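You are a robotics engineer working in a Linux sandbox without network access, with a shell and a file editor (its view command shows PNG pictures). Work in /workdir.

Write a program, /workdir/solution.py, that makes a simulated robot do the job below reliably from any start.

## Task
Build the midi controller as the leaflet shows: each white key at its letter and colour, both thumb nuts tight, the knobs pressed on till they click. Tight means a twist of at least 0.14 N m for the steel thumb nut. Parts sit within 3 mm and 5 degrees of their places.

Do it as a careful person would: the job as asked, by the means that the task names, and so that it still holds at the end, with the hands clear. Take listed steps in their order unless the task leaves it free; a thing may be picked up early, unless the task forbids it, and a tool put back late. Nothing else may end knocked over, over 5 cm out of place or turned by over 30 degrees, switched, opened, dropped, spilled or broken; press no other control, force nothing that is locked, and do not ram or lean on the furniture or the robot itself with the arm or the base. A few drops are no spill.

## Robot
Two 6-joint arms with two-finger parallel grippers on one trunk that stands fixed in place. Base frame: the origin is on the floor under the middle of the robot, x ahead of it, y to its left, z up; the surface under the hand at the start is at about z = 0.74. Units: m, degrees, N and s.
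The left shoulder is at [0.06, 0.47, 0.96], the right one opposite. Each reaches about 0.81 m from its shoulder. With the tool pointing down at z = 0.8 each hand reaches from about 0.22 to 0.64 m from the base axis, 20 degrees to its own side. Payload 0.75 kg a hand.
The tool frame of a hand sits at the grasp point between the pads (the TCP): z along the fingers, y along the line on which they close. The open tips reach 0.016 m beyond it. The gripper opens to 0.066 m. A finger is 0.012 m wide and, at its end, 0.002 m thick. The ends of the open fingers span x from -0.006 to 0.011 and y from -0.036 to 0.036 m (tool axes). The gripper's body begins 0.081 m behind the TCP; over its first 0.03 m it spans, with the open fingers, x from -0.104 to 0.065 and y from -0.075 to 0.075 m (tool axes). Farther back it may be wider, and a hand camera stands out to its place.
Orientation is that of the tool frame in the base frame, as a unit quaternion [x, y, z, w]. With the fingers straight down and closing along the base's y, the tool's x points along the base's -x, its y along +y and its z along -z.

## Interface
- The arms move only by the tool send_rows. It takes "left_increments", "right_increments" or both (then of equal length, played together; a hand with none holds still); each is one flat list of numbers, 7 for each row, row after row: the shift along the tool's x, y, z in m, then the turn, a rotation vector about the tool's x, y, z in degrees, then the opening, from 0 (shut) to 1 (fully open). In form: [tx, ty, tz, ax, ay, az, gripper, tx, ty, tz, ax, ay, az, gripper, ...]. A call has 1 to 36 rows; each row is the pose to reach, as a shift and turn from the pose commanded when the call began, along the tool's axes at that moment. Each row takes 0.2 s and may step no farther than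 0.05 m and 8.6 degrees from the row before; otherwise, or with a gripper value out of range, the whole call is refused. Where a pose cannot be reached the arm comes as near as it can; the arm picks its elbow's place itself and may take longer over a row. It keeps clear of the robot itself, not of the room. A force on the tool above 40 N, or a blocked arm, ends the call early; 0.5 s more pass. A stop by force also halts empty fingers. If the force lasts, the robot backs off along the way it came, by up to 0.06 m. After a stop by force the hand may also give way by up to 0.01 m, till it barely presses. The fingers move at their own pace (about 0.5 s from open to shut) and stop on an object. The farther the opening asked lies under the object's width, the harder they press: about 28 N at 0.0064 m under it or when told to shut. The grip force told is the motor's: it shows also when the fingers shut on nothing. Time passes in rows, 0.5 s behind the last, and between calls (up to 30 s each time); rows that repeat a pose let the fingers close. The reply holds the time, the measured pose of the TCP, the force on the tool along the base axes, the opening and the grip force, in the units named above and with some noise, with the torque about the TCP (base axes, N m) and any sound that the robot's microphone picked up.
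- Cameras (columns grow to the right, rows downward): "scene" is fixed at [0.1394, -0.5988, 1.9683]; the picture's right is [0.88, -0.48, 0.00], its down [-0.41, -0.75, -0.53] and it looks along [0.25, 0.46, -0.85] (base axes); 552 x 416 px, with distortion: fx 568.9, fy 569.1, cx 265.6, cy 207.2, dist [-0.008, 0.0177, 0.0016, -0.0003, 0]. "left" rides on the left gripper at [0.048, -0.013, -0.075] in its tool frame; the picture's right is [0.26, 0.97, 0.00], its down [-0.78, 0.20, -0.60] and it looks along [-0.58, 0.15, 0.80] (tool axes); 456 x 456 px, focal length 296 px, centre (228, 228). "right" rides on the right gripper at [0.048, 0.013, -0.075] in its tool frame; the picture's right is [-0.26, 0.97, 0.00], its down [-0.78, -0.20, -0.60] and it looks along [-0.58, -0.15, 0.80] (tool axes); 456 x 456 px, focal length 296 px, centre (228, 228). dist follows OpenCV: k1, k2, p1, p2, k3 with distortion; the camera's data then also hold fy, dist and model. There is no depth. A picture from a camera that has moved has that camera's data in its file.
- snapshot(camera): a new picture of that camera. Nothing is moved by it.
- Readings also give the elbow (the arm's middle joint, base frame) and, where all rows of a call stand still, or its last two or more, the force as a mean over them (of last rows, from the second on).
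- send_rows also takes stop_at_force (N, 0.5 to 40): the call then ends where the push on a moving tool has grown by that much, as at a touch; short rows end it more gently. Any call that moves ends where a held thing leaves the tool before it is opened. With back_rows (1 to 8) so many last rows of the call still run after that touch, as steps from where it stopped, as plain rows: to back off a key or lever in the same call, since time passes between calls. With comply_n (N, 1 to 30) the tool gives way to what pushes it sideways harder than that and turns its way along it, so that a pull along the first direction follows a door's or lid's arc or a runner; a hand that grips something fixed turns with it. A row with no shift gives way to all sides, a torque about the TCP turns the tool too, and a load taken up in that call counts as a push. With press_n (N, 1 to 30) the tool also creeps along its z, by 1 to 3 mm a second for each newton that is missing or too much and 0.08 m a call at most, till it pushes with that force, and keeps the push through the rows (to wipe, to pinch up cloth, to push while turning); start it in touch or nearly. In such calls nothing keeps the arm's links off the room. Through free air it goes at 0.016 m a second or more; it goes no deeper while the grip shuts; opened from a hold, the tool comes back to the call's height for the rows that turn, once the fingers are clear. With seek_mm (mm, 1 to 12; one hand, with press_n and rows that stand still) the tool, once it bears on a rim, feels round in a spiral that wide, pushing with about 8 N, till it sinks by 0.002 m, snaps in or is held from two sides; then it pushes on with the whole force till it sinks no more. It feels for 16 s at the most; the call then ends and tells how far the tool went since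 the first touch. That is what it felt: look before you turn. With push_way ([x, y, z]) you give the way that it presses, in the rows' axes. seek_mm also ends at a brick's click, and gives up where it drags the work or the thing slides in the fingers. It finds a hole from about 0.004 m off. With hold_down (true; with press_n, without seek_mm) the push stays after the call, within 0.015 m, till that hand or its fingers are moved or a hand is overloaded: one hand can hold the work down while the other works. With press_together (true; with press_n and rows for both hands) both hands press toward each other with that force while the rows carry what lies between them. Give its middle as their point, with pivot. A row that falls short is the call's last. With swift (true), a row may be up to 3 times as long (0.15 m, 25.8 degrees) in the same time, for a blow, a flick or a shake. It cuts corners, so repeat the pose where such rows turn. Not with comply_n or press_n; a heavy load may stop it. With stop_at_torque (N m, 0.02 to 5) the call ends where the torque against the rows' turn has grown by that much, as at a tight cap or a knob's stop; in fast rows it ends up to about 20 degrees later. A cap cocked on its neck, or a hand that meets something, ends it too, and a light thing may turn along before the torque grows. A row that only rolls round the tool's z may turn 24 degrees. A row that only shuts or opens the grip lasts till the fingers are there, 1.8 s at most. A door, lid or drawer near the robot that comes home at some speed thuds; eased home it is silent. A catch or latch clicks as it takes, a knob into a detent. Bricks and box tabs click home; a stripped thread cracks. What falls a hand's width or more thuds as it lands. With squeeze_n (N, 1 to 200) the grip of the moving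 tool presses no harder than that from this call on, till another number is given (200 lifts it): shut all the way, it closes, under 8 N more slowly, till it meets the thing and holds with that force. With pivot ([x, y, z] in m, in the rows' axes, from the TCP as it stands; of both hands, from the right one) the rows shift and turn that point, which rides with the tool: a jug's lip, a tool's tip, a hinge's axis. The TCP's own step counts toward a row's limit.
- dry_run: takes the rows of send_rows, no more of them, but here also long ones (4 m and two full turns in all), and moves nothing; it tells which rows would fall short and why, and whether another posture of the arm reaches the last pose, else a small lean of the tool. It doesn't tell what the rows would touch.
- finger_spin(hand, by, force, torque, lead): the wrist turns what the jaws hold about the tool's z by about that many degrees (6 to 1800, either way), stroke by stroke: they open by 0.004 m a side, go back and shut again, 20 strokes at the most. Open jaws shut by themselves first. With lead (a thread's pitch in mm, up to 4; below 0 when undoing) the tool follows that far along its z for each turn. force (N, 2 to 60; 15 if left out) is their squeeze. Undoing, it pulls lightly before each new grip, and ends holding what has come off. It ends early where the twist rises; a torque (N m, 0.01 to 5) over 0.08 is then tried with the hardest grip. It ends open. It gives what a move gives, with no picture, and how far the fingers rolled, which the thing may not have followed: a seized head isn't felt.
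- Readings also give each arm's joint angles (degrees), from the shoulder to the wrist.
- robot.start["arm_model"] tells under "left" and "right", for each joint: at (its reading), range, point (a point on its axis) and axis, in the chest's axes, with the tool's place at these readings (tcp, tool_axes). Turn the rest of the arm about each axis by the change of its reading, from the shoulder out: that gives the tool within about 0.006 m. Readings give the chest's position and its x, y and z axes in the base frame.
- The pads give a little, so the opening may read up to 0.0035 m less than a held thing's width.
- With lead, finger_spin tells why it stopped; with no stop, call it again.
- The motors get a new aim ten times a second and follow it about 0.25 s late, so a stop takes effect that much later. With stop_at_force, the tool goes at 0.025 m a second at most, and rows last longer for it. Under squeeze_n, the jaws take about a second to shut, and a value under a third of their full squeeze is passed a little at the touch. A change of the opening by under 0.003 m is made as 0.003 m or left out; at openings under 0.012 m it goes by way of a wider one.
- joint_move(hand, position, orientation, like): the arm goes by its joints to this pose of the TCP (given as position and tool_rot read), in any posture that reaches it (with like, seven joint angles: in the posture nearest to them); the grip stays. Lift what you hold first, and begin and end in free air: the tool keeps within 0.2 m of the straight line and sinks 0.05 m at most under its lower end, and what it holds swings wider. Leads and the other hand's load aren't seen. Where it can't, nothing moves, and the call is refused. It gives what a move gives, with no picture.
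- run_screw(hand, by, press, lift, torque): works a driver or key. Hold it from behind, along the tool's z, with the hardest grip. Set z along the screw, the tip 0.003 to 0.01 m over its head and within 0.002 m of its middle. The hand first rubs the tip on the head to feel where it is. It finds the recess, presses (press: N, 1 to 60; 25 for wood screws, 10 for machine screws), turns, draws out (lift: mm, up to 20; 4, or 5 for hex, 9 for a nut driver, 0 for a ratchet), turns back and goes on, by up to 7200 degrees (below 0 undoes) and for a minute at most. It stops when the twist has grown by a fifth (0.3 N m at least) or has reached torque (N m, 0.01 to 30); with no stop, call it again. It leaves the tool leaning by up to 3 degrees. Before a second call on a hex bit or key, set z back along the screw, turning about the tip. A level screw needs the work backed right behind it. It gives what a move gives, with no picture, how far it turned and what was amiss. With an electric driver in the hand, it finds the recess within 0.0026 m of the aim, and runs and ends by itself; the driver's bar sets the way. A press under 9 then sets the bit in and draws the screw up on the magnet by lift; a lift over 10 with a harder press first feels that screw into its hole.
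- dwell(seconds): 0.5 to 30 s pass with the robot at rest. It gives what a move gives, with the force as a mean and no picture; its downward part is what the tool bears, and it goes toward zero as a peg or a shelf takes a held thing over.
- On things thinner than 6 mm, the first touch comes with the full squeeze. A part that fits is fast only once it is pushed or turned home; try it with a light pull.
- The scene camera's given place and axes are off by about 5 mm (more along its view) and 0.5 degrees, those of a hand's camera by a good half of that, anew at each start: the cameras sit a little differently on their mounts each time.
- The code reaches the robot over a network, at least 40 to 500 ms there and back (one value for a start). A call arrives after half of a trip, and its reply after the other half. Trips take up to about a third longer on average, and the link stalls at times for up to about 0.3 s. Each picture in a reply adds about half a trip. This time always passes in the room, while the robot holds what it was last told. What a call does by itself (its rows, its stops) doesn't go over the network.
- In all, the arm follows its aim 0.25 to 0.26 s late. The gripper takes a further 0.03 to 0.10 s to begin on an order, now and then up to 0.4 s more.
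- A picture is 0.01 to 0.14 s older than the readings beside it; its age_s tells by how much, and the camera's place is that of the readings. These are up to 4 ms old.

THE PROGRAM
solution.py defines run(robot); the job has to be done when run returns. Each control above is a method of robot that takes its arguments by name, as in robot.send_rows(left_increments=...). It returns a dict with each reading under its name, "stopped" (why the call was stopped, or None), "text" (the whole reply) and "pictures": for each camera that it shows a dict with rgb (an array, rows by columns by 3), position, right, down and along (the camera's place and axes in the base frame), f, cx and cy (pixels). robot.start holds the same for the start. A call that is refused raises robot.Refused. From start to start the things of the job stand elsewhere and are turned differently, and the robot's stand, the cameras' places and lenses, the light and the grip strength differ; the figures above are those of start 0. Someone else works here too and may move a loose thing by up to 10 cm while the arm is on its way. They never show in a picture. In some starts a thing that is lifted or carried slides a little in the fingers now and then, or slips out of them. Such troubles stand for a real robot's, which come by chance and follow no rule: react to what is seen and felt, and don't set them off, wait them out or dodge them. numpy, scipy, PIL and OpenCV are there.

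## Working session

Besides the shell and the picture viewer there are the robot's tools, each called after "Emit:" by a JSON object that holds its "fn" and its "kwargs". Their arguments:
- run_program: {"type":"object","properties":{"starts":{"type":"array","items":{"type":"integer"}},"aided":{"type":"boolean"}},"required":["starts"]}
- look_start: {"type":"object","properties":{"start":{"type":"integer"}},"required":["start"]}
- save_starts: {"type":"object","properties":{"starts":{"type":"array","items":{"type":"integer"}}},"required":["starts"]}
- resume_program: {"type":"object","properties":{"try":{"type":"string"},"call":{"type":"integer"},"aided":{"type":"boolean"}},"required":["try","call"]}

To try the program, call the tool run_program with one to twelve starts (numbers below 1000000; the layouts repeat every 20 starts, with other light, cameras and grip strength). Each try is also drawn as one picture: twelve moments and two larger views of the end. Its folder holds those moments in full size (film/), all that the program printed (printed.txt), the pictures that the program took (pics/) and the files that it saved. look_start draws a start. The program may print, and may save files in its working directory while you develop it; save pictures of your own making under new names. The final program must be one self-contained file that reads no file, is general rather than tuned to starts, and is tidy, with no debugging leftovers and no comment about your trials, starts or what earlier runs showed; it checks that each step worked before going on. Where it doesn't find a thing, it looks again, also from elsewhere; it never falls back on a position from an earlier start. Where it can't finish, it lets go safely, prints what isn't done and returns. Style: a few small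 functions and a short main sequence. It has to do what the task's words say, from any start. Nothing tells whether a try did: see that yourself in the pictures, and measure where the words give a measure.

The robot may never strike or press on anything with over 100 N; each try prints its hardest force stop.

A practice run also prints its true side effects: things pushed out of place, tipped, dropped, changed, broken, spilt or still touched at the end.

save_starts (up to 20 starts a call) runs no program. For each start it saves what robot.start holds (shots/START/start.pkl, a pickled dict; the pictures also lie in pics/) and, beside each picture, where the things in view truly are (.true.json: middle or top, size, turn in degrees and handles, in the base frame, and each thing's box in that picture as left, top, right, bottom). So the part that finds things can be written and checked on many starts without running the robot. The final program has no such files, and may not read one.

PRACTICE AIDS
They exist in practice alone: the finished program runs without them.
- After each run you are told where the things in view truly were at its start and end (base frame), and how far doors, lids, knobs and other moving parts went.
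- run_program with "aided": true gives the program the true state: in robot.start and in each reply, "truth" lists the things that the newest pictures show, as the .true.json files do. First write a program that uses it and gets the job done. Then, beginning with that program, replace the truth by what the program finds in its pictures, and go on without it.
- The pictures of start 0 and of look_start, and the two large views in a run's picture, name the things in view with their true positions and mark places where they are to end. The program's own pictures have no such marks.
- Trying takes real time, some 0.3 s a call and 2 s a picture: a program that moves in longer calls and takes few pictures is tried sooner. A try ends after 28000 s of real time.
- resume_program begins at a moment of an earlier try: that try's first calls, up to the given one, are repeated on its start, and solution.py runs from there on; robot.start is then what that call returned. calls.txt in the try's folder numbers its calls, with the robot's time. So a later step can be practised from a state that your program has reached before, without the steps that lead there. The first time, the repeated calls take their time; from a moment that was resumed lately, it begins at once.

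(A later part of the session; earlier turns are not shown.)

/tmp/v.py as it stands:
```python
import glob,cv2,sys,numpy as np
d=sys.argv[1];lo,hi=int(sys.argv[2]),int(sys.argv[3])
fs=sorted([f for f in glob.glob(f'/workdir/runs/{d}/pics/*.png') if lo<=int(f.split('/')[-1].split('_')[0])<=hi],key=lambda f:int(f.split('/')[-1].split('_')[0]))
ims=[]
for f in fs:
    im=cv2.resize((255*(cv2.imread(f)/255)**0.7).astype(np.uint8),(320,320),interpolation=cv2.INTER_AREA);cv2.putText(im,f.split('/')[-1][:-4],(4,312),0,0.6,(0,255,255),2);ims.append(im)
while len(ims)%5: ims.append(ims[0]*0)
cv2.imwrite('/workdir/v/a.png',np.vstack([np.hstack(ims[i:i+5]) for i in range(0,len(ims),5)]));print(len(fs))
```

View /workdir/runs/046_start703/film.png

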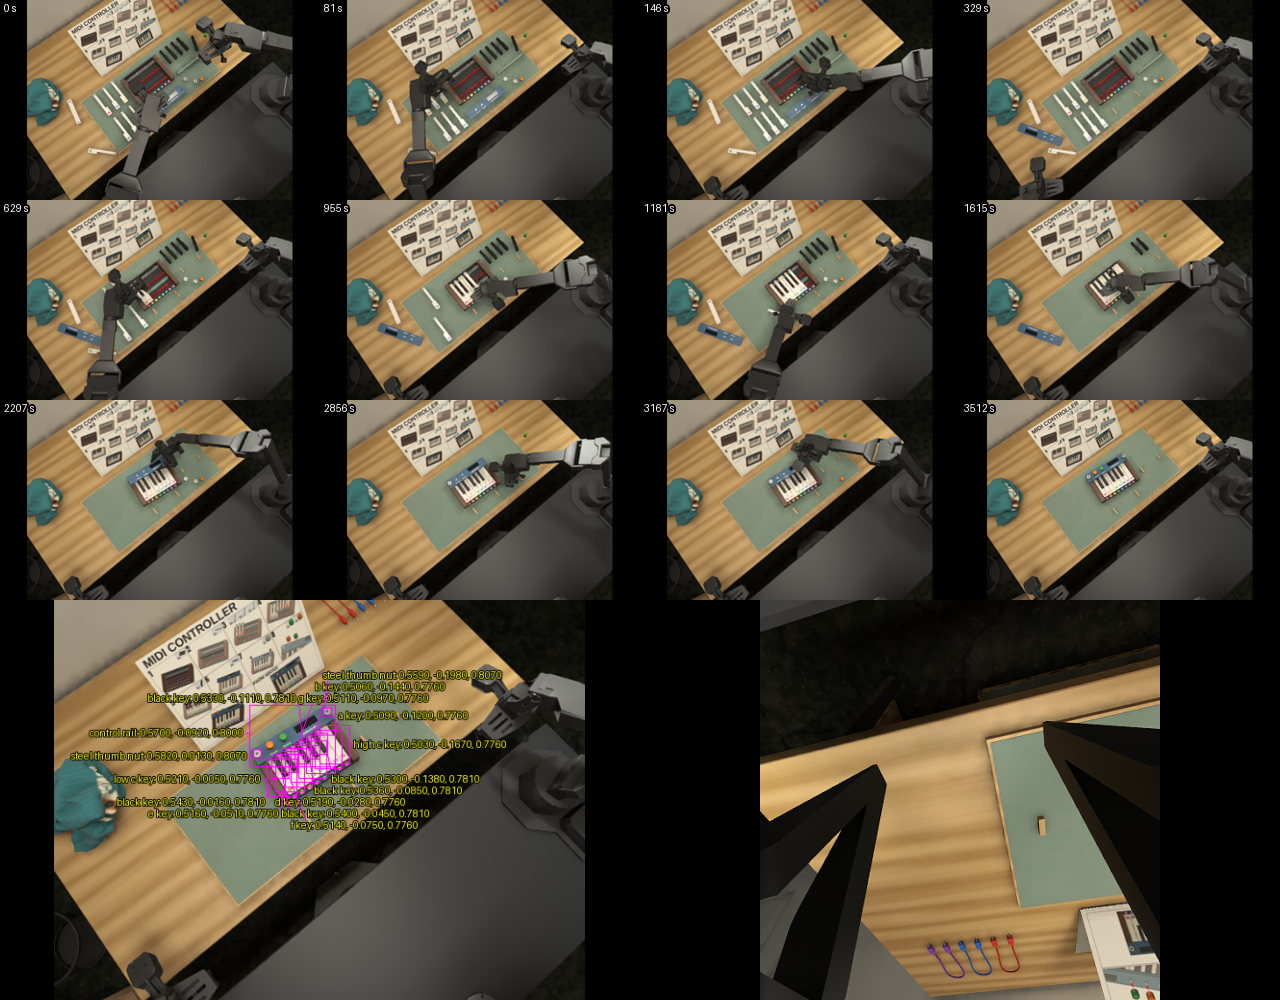

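```bash
cd /workdir; python3 - <<'E'
import cv2,glob,numpy as np
ims=[]
for d in sorted(glob.glob('runs/046_*')):
    im=cv2.imread(sorted(glob.glob(d+'/film/*.png'))[-1])
    hsv=cv2.cvtColor(im,cv2.COLOR_BGR2HSV);m=((hsv[...,0]>95)&(hsv[...,0]<115)&(hsv[...,1]>60)&(hsv[...,2]>60)).astype(np.uint8)
    n,l,s,c=cv2.connectedComponentsWithStats(cv2.dilate(m,np.ones((7,7))));k=1+s[1:,4].argmax();x,y=c[k].astype(int)
    crop=cv2.resize(im[max(0,y-55):max(0,y-55)+140,max(0,x-70):max(0,x-70)+160],(440,385),interpolation=cv2.INTER_CUBIC)
    cv2.putText(crop,d[-3:],(5,378),0,0.8,(0,255,255),2);ims.append(crop)
cv2.imwrite('v/b.png',np.vstack([np.hstack(ims[i:i+4]) for i in (0,4,8)]))
E
python3 /tmp/v.py 046_start703 1100 1310; sed -n 1120,1235p runs/046_start703/calls.txt | awk '{printf "%s:%s ", $1, substr($4,1,4)} END{print ""}'
```

```text
20
1120:send 1121:send 1122:send 1123:send 1124:send 1125:snap 1126:join 1127:join 1128:dwel 1129:join 1130:join 1131:dwel 1132:join 1133:send 1134:join 1135:send 1136:snap 1137:send 1138:send 1139:snap 1140:send 1141:join 1142:join 1143:dwel 1144:join 1145:join 1146:dwel 1147:join 1148:join 1149:dwel 1150:join 1151:send 1152:send 1153:send 1154:send 1155:send 1156:send 1157:send 1158:snap 1159:join 1160:join 1161:dwel 1162:join 1163:join 1164:dwel 1165:join 1166:join 1167:dwel 1168:join 1169:join 1170:dwel 1171:join 1172:join 1173:dwel 1174:join 1175:join 1176:dwel 1177:join 1178:join 1179:dwel 1180:snap 1181:join 1182:join 1183:dwel 1184:join 1185:join 1186:dwel 1187:join 1188:join 1189:dwel 1190:join 1191:join 1192:dwel 1193:join 1194:join 1195:dwel 1196:join 1197:join 1198:dwel 1199:join 1200:join 1201:dwel 1202:join 1203:join 1204:join 1205:join 1206:join 1207:join 1208:snap 1209:send 1210:join 1211:send 1212:snap 1213:send 1214:send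 1215:snap 1216:send 1217:snap 1218:send 1219:join 1220:join 1221:dwel 1222:join 1223:join 1224:dwel 1225:join 1226:send 1227:send 1228:send 1229:send 1230:snap 1231:join 1232:join 1233:dwel 1234:join 1235:join 
```

View /workdir/v/b.png

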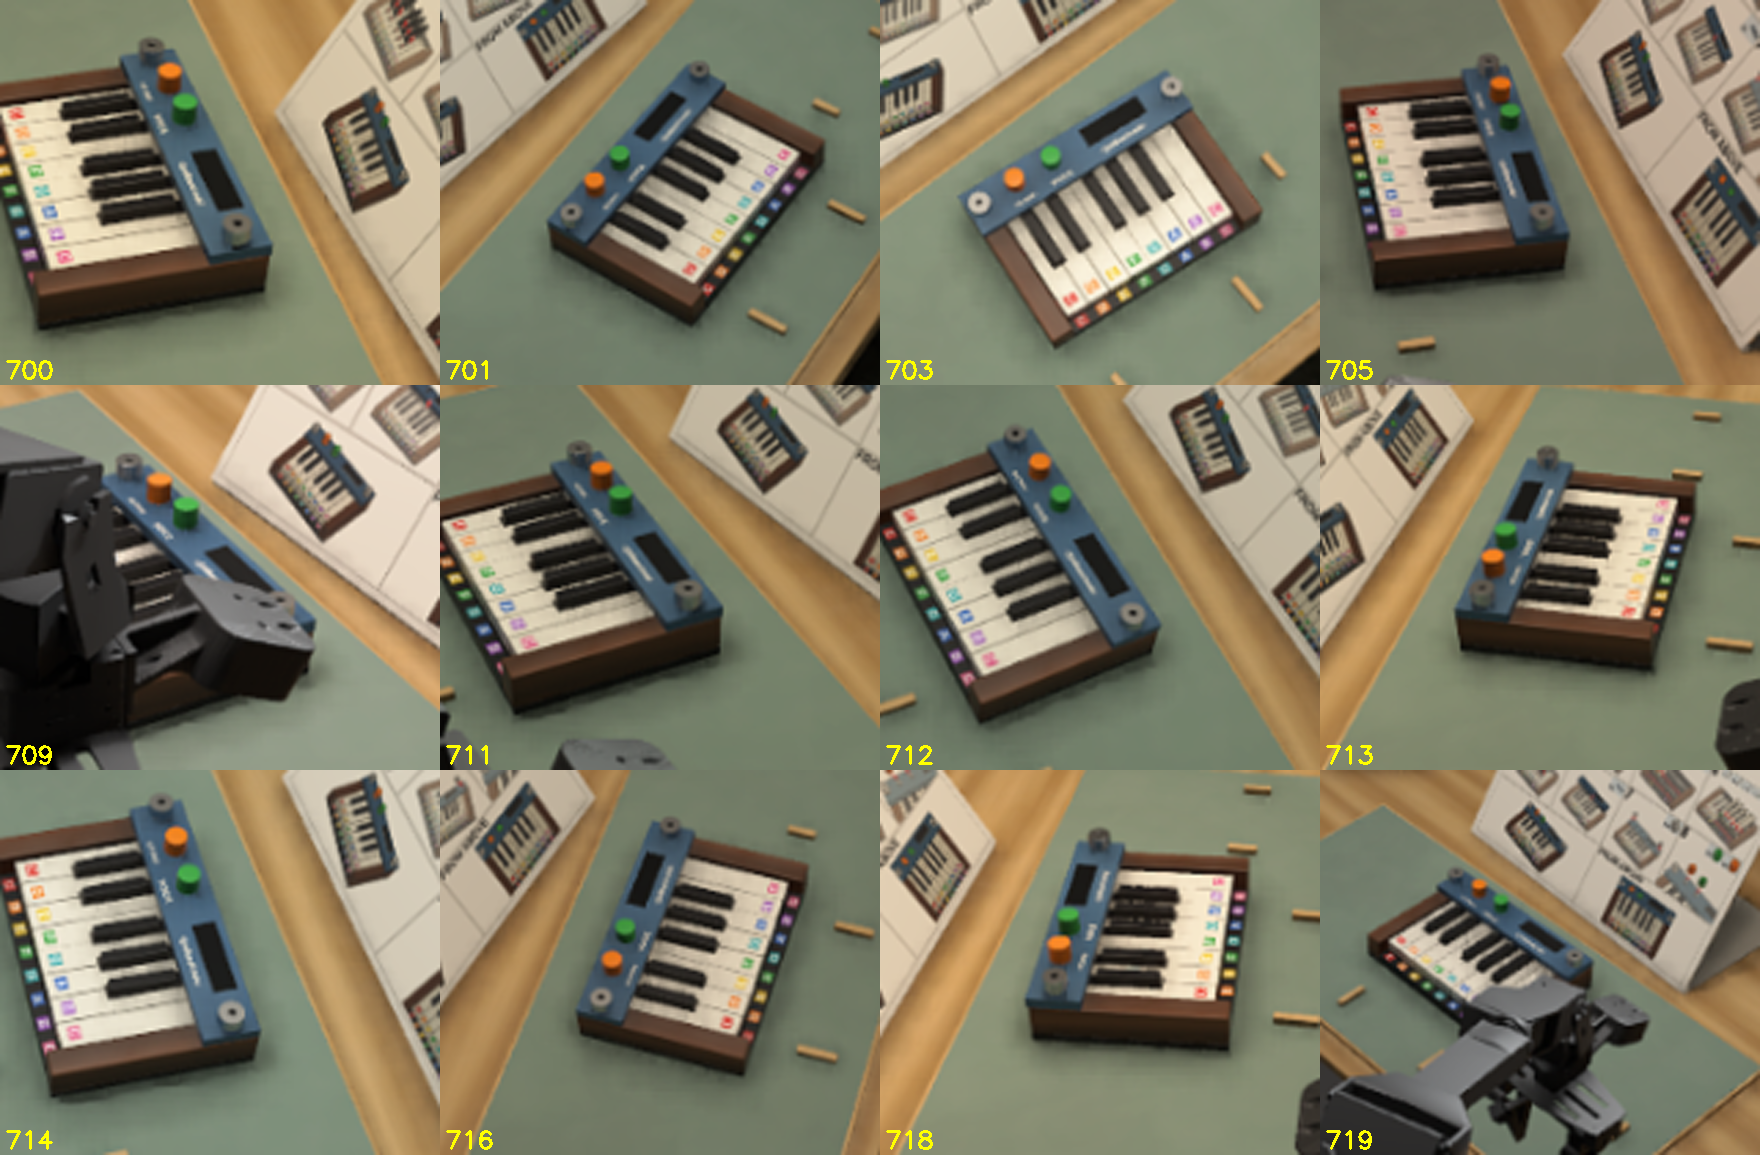

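View /workdir/v/a.png

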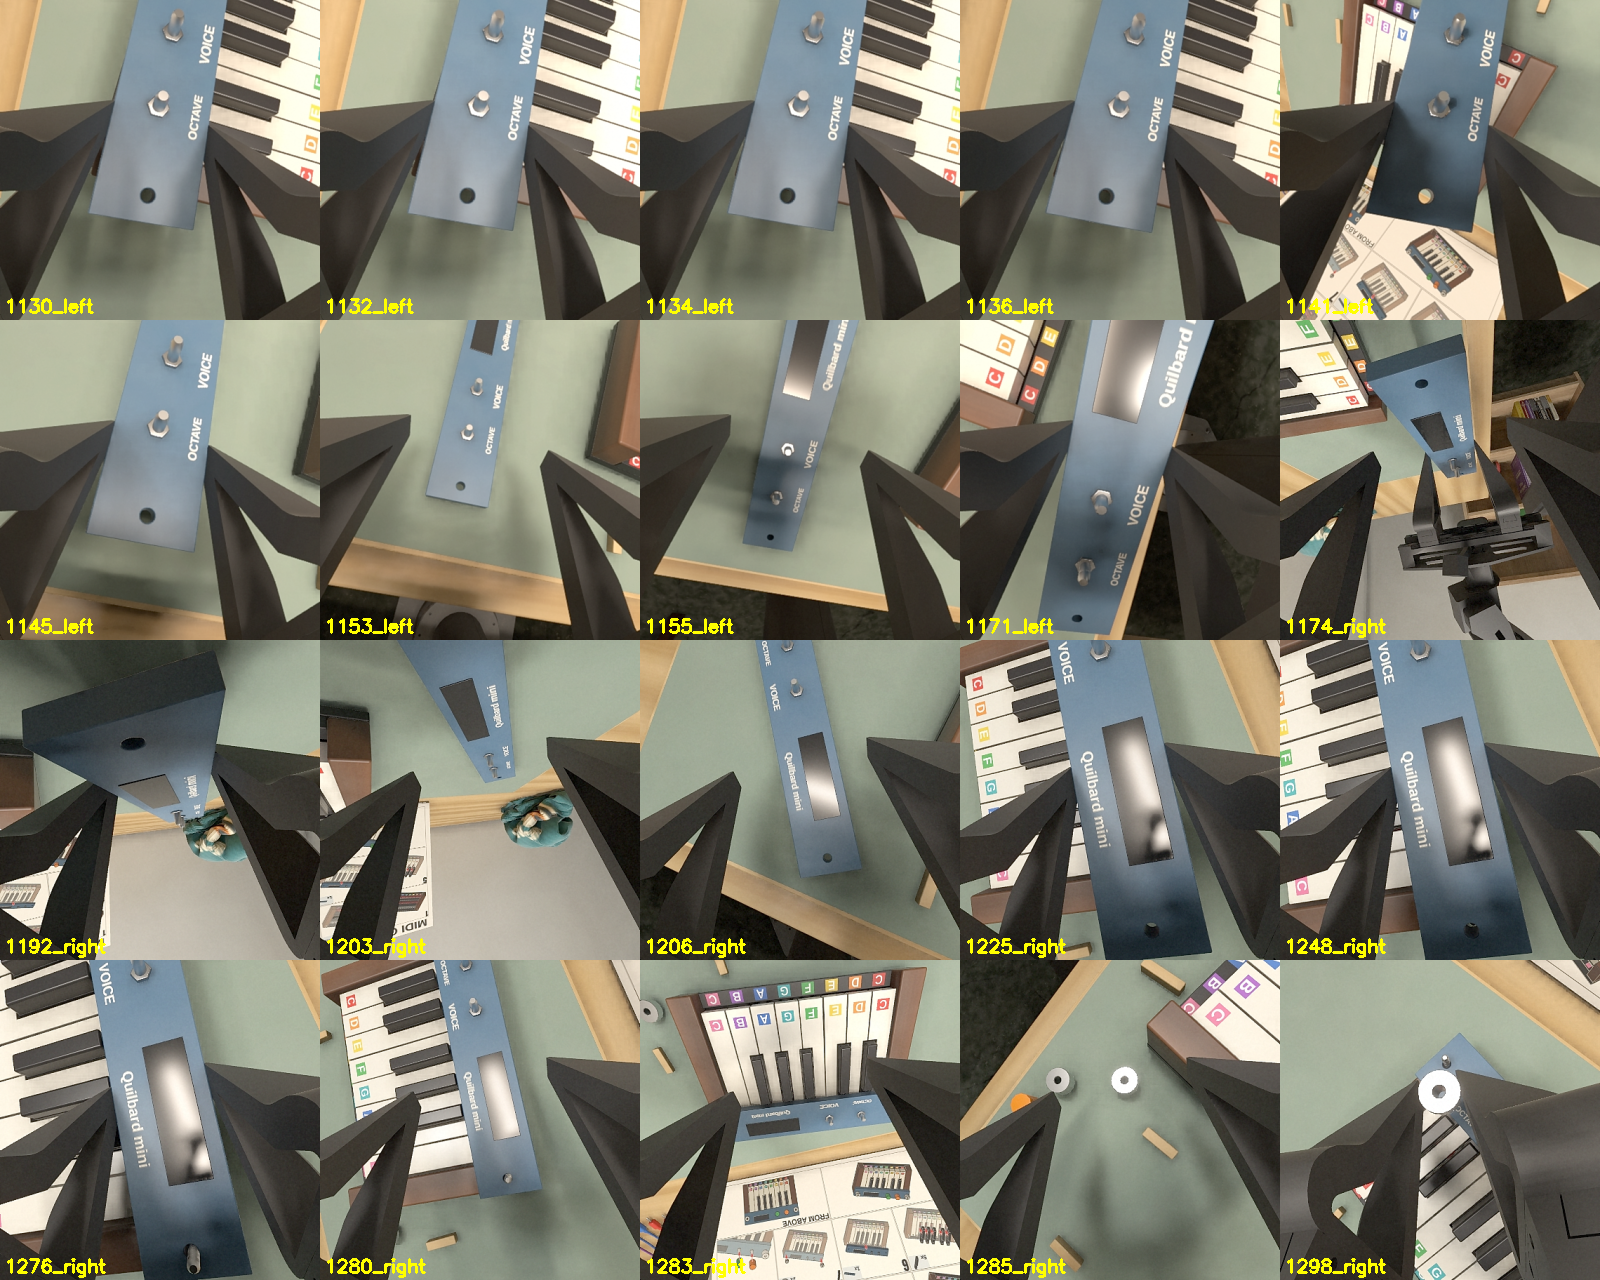

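```bash
cd /workdir; python3 /tmp/v.py 046_start703 1000 1141; ls runs/046_start703/pics | grep png | sort -n | awk -F_ '$1>1000&&$1<1145' | tr '\n' ' '; for d in runs/046_*; do echo -n "$d swings: "; awk '{print substr($4,1,4)}' $d/calls.txt | tr '\n' ' ' | grep -oE "snap (join snap )+" | awk '{printf "%d ", (NF-1)/2}'; echo; done
```

```text
14
1012_right.png 1022_right.png 1025_right.png 1030_right.png 1034_right.png 1039_left.png 1052_left.png 1089_left.png 1130_left.png 1132_left.png 1134_left.png 1136_left.png 1141_left.png runs/046_start700 swings: 
runs/046_start701 swings: 
runs/046_start703 swings: 3 
runs/046_start705 swings: 
runs/046_start709 swings: 
runs/046_start711 swings: 
runs/046_start712 swings: 
runs/046_start713 swings: 
runs/046_start714 swings: 
runs/046_start716 swings: 
runs/046_start718 swings: 
runs/046_start719 swings: 
```

View /workdir/v/a.png

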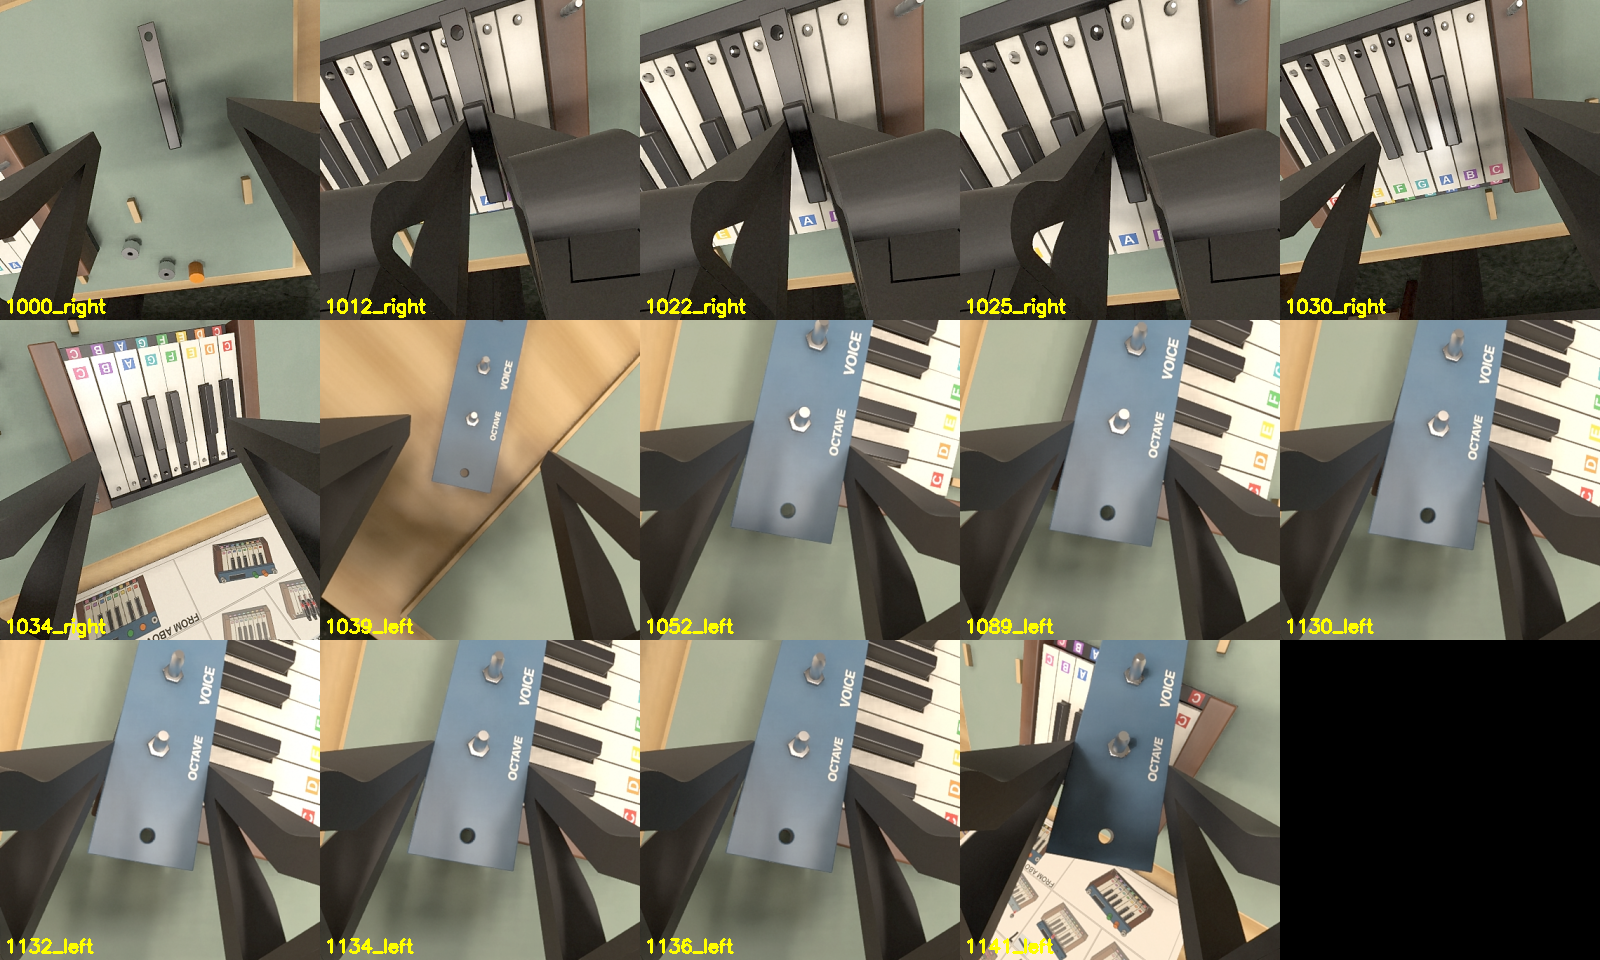

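```bash
cd /workdir; cmp solution.py runs/046_start700/solution.py && cmp solution.py dev/final_046.py && echo identical; grep -nE "DEV|open\(|pickle|truth|start ?[0-9]|trial" solution.py; for p in "left the tool" "fingers missed" "turned in the fingers" "does not" "is not"; do echo "$p: $(cat runs/046_*/printed.txt | grep -c "$p") in $(grep -l "$p" runs/046_*/printed.txt | wc -l) tries"; done; grep -ho "twist [0-9.]*" runs/046_*/printed.txt | sort | sed -n '1p;$p'
```

```text
identical
left the tool: 9 in 5 tries
fingers missed: 5 in 5 tries
turned in the fingers: 6 in 5 tries
does not: 3 in 3 tries
is not: 3 in 3 tries
twist 0.31
twist 0.49
```

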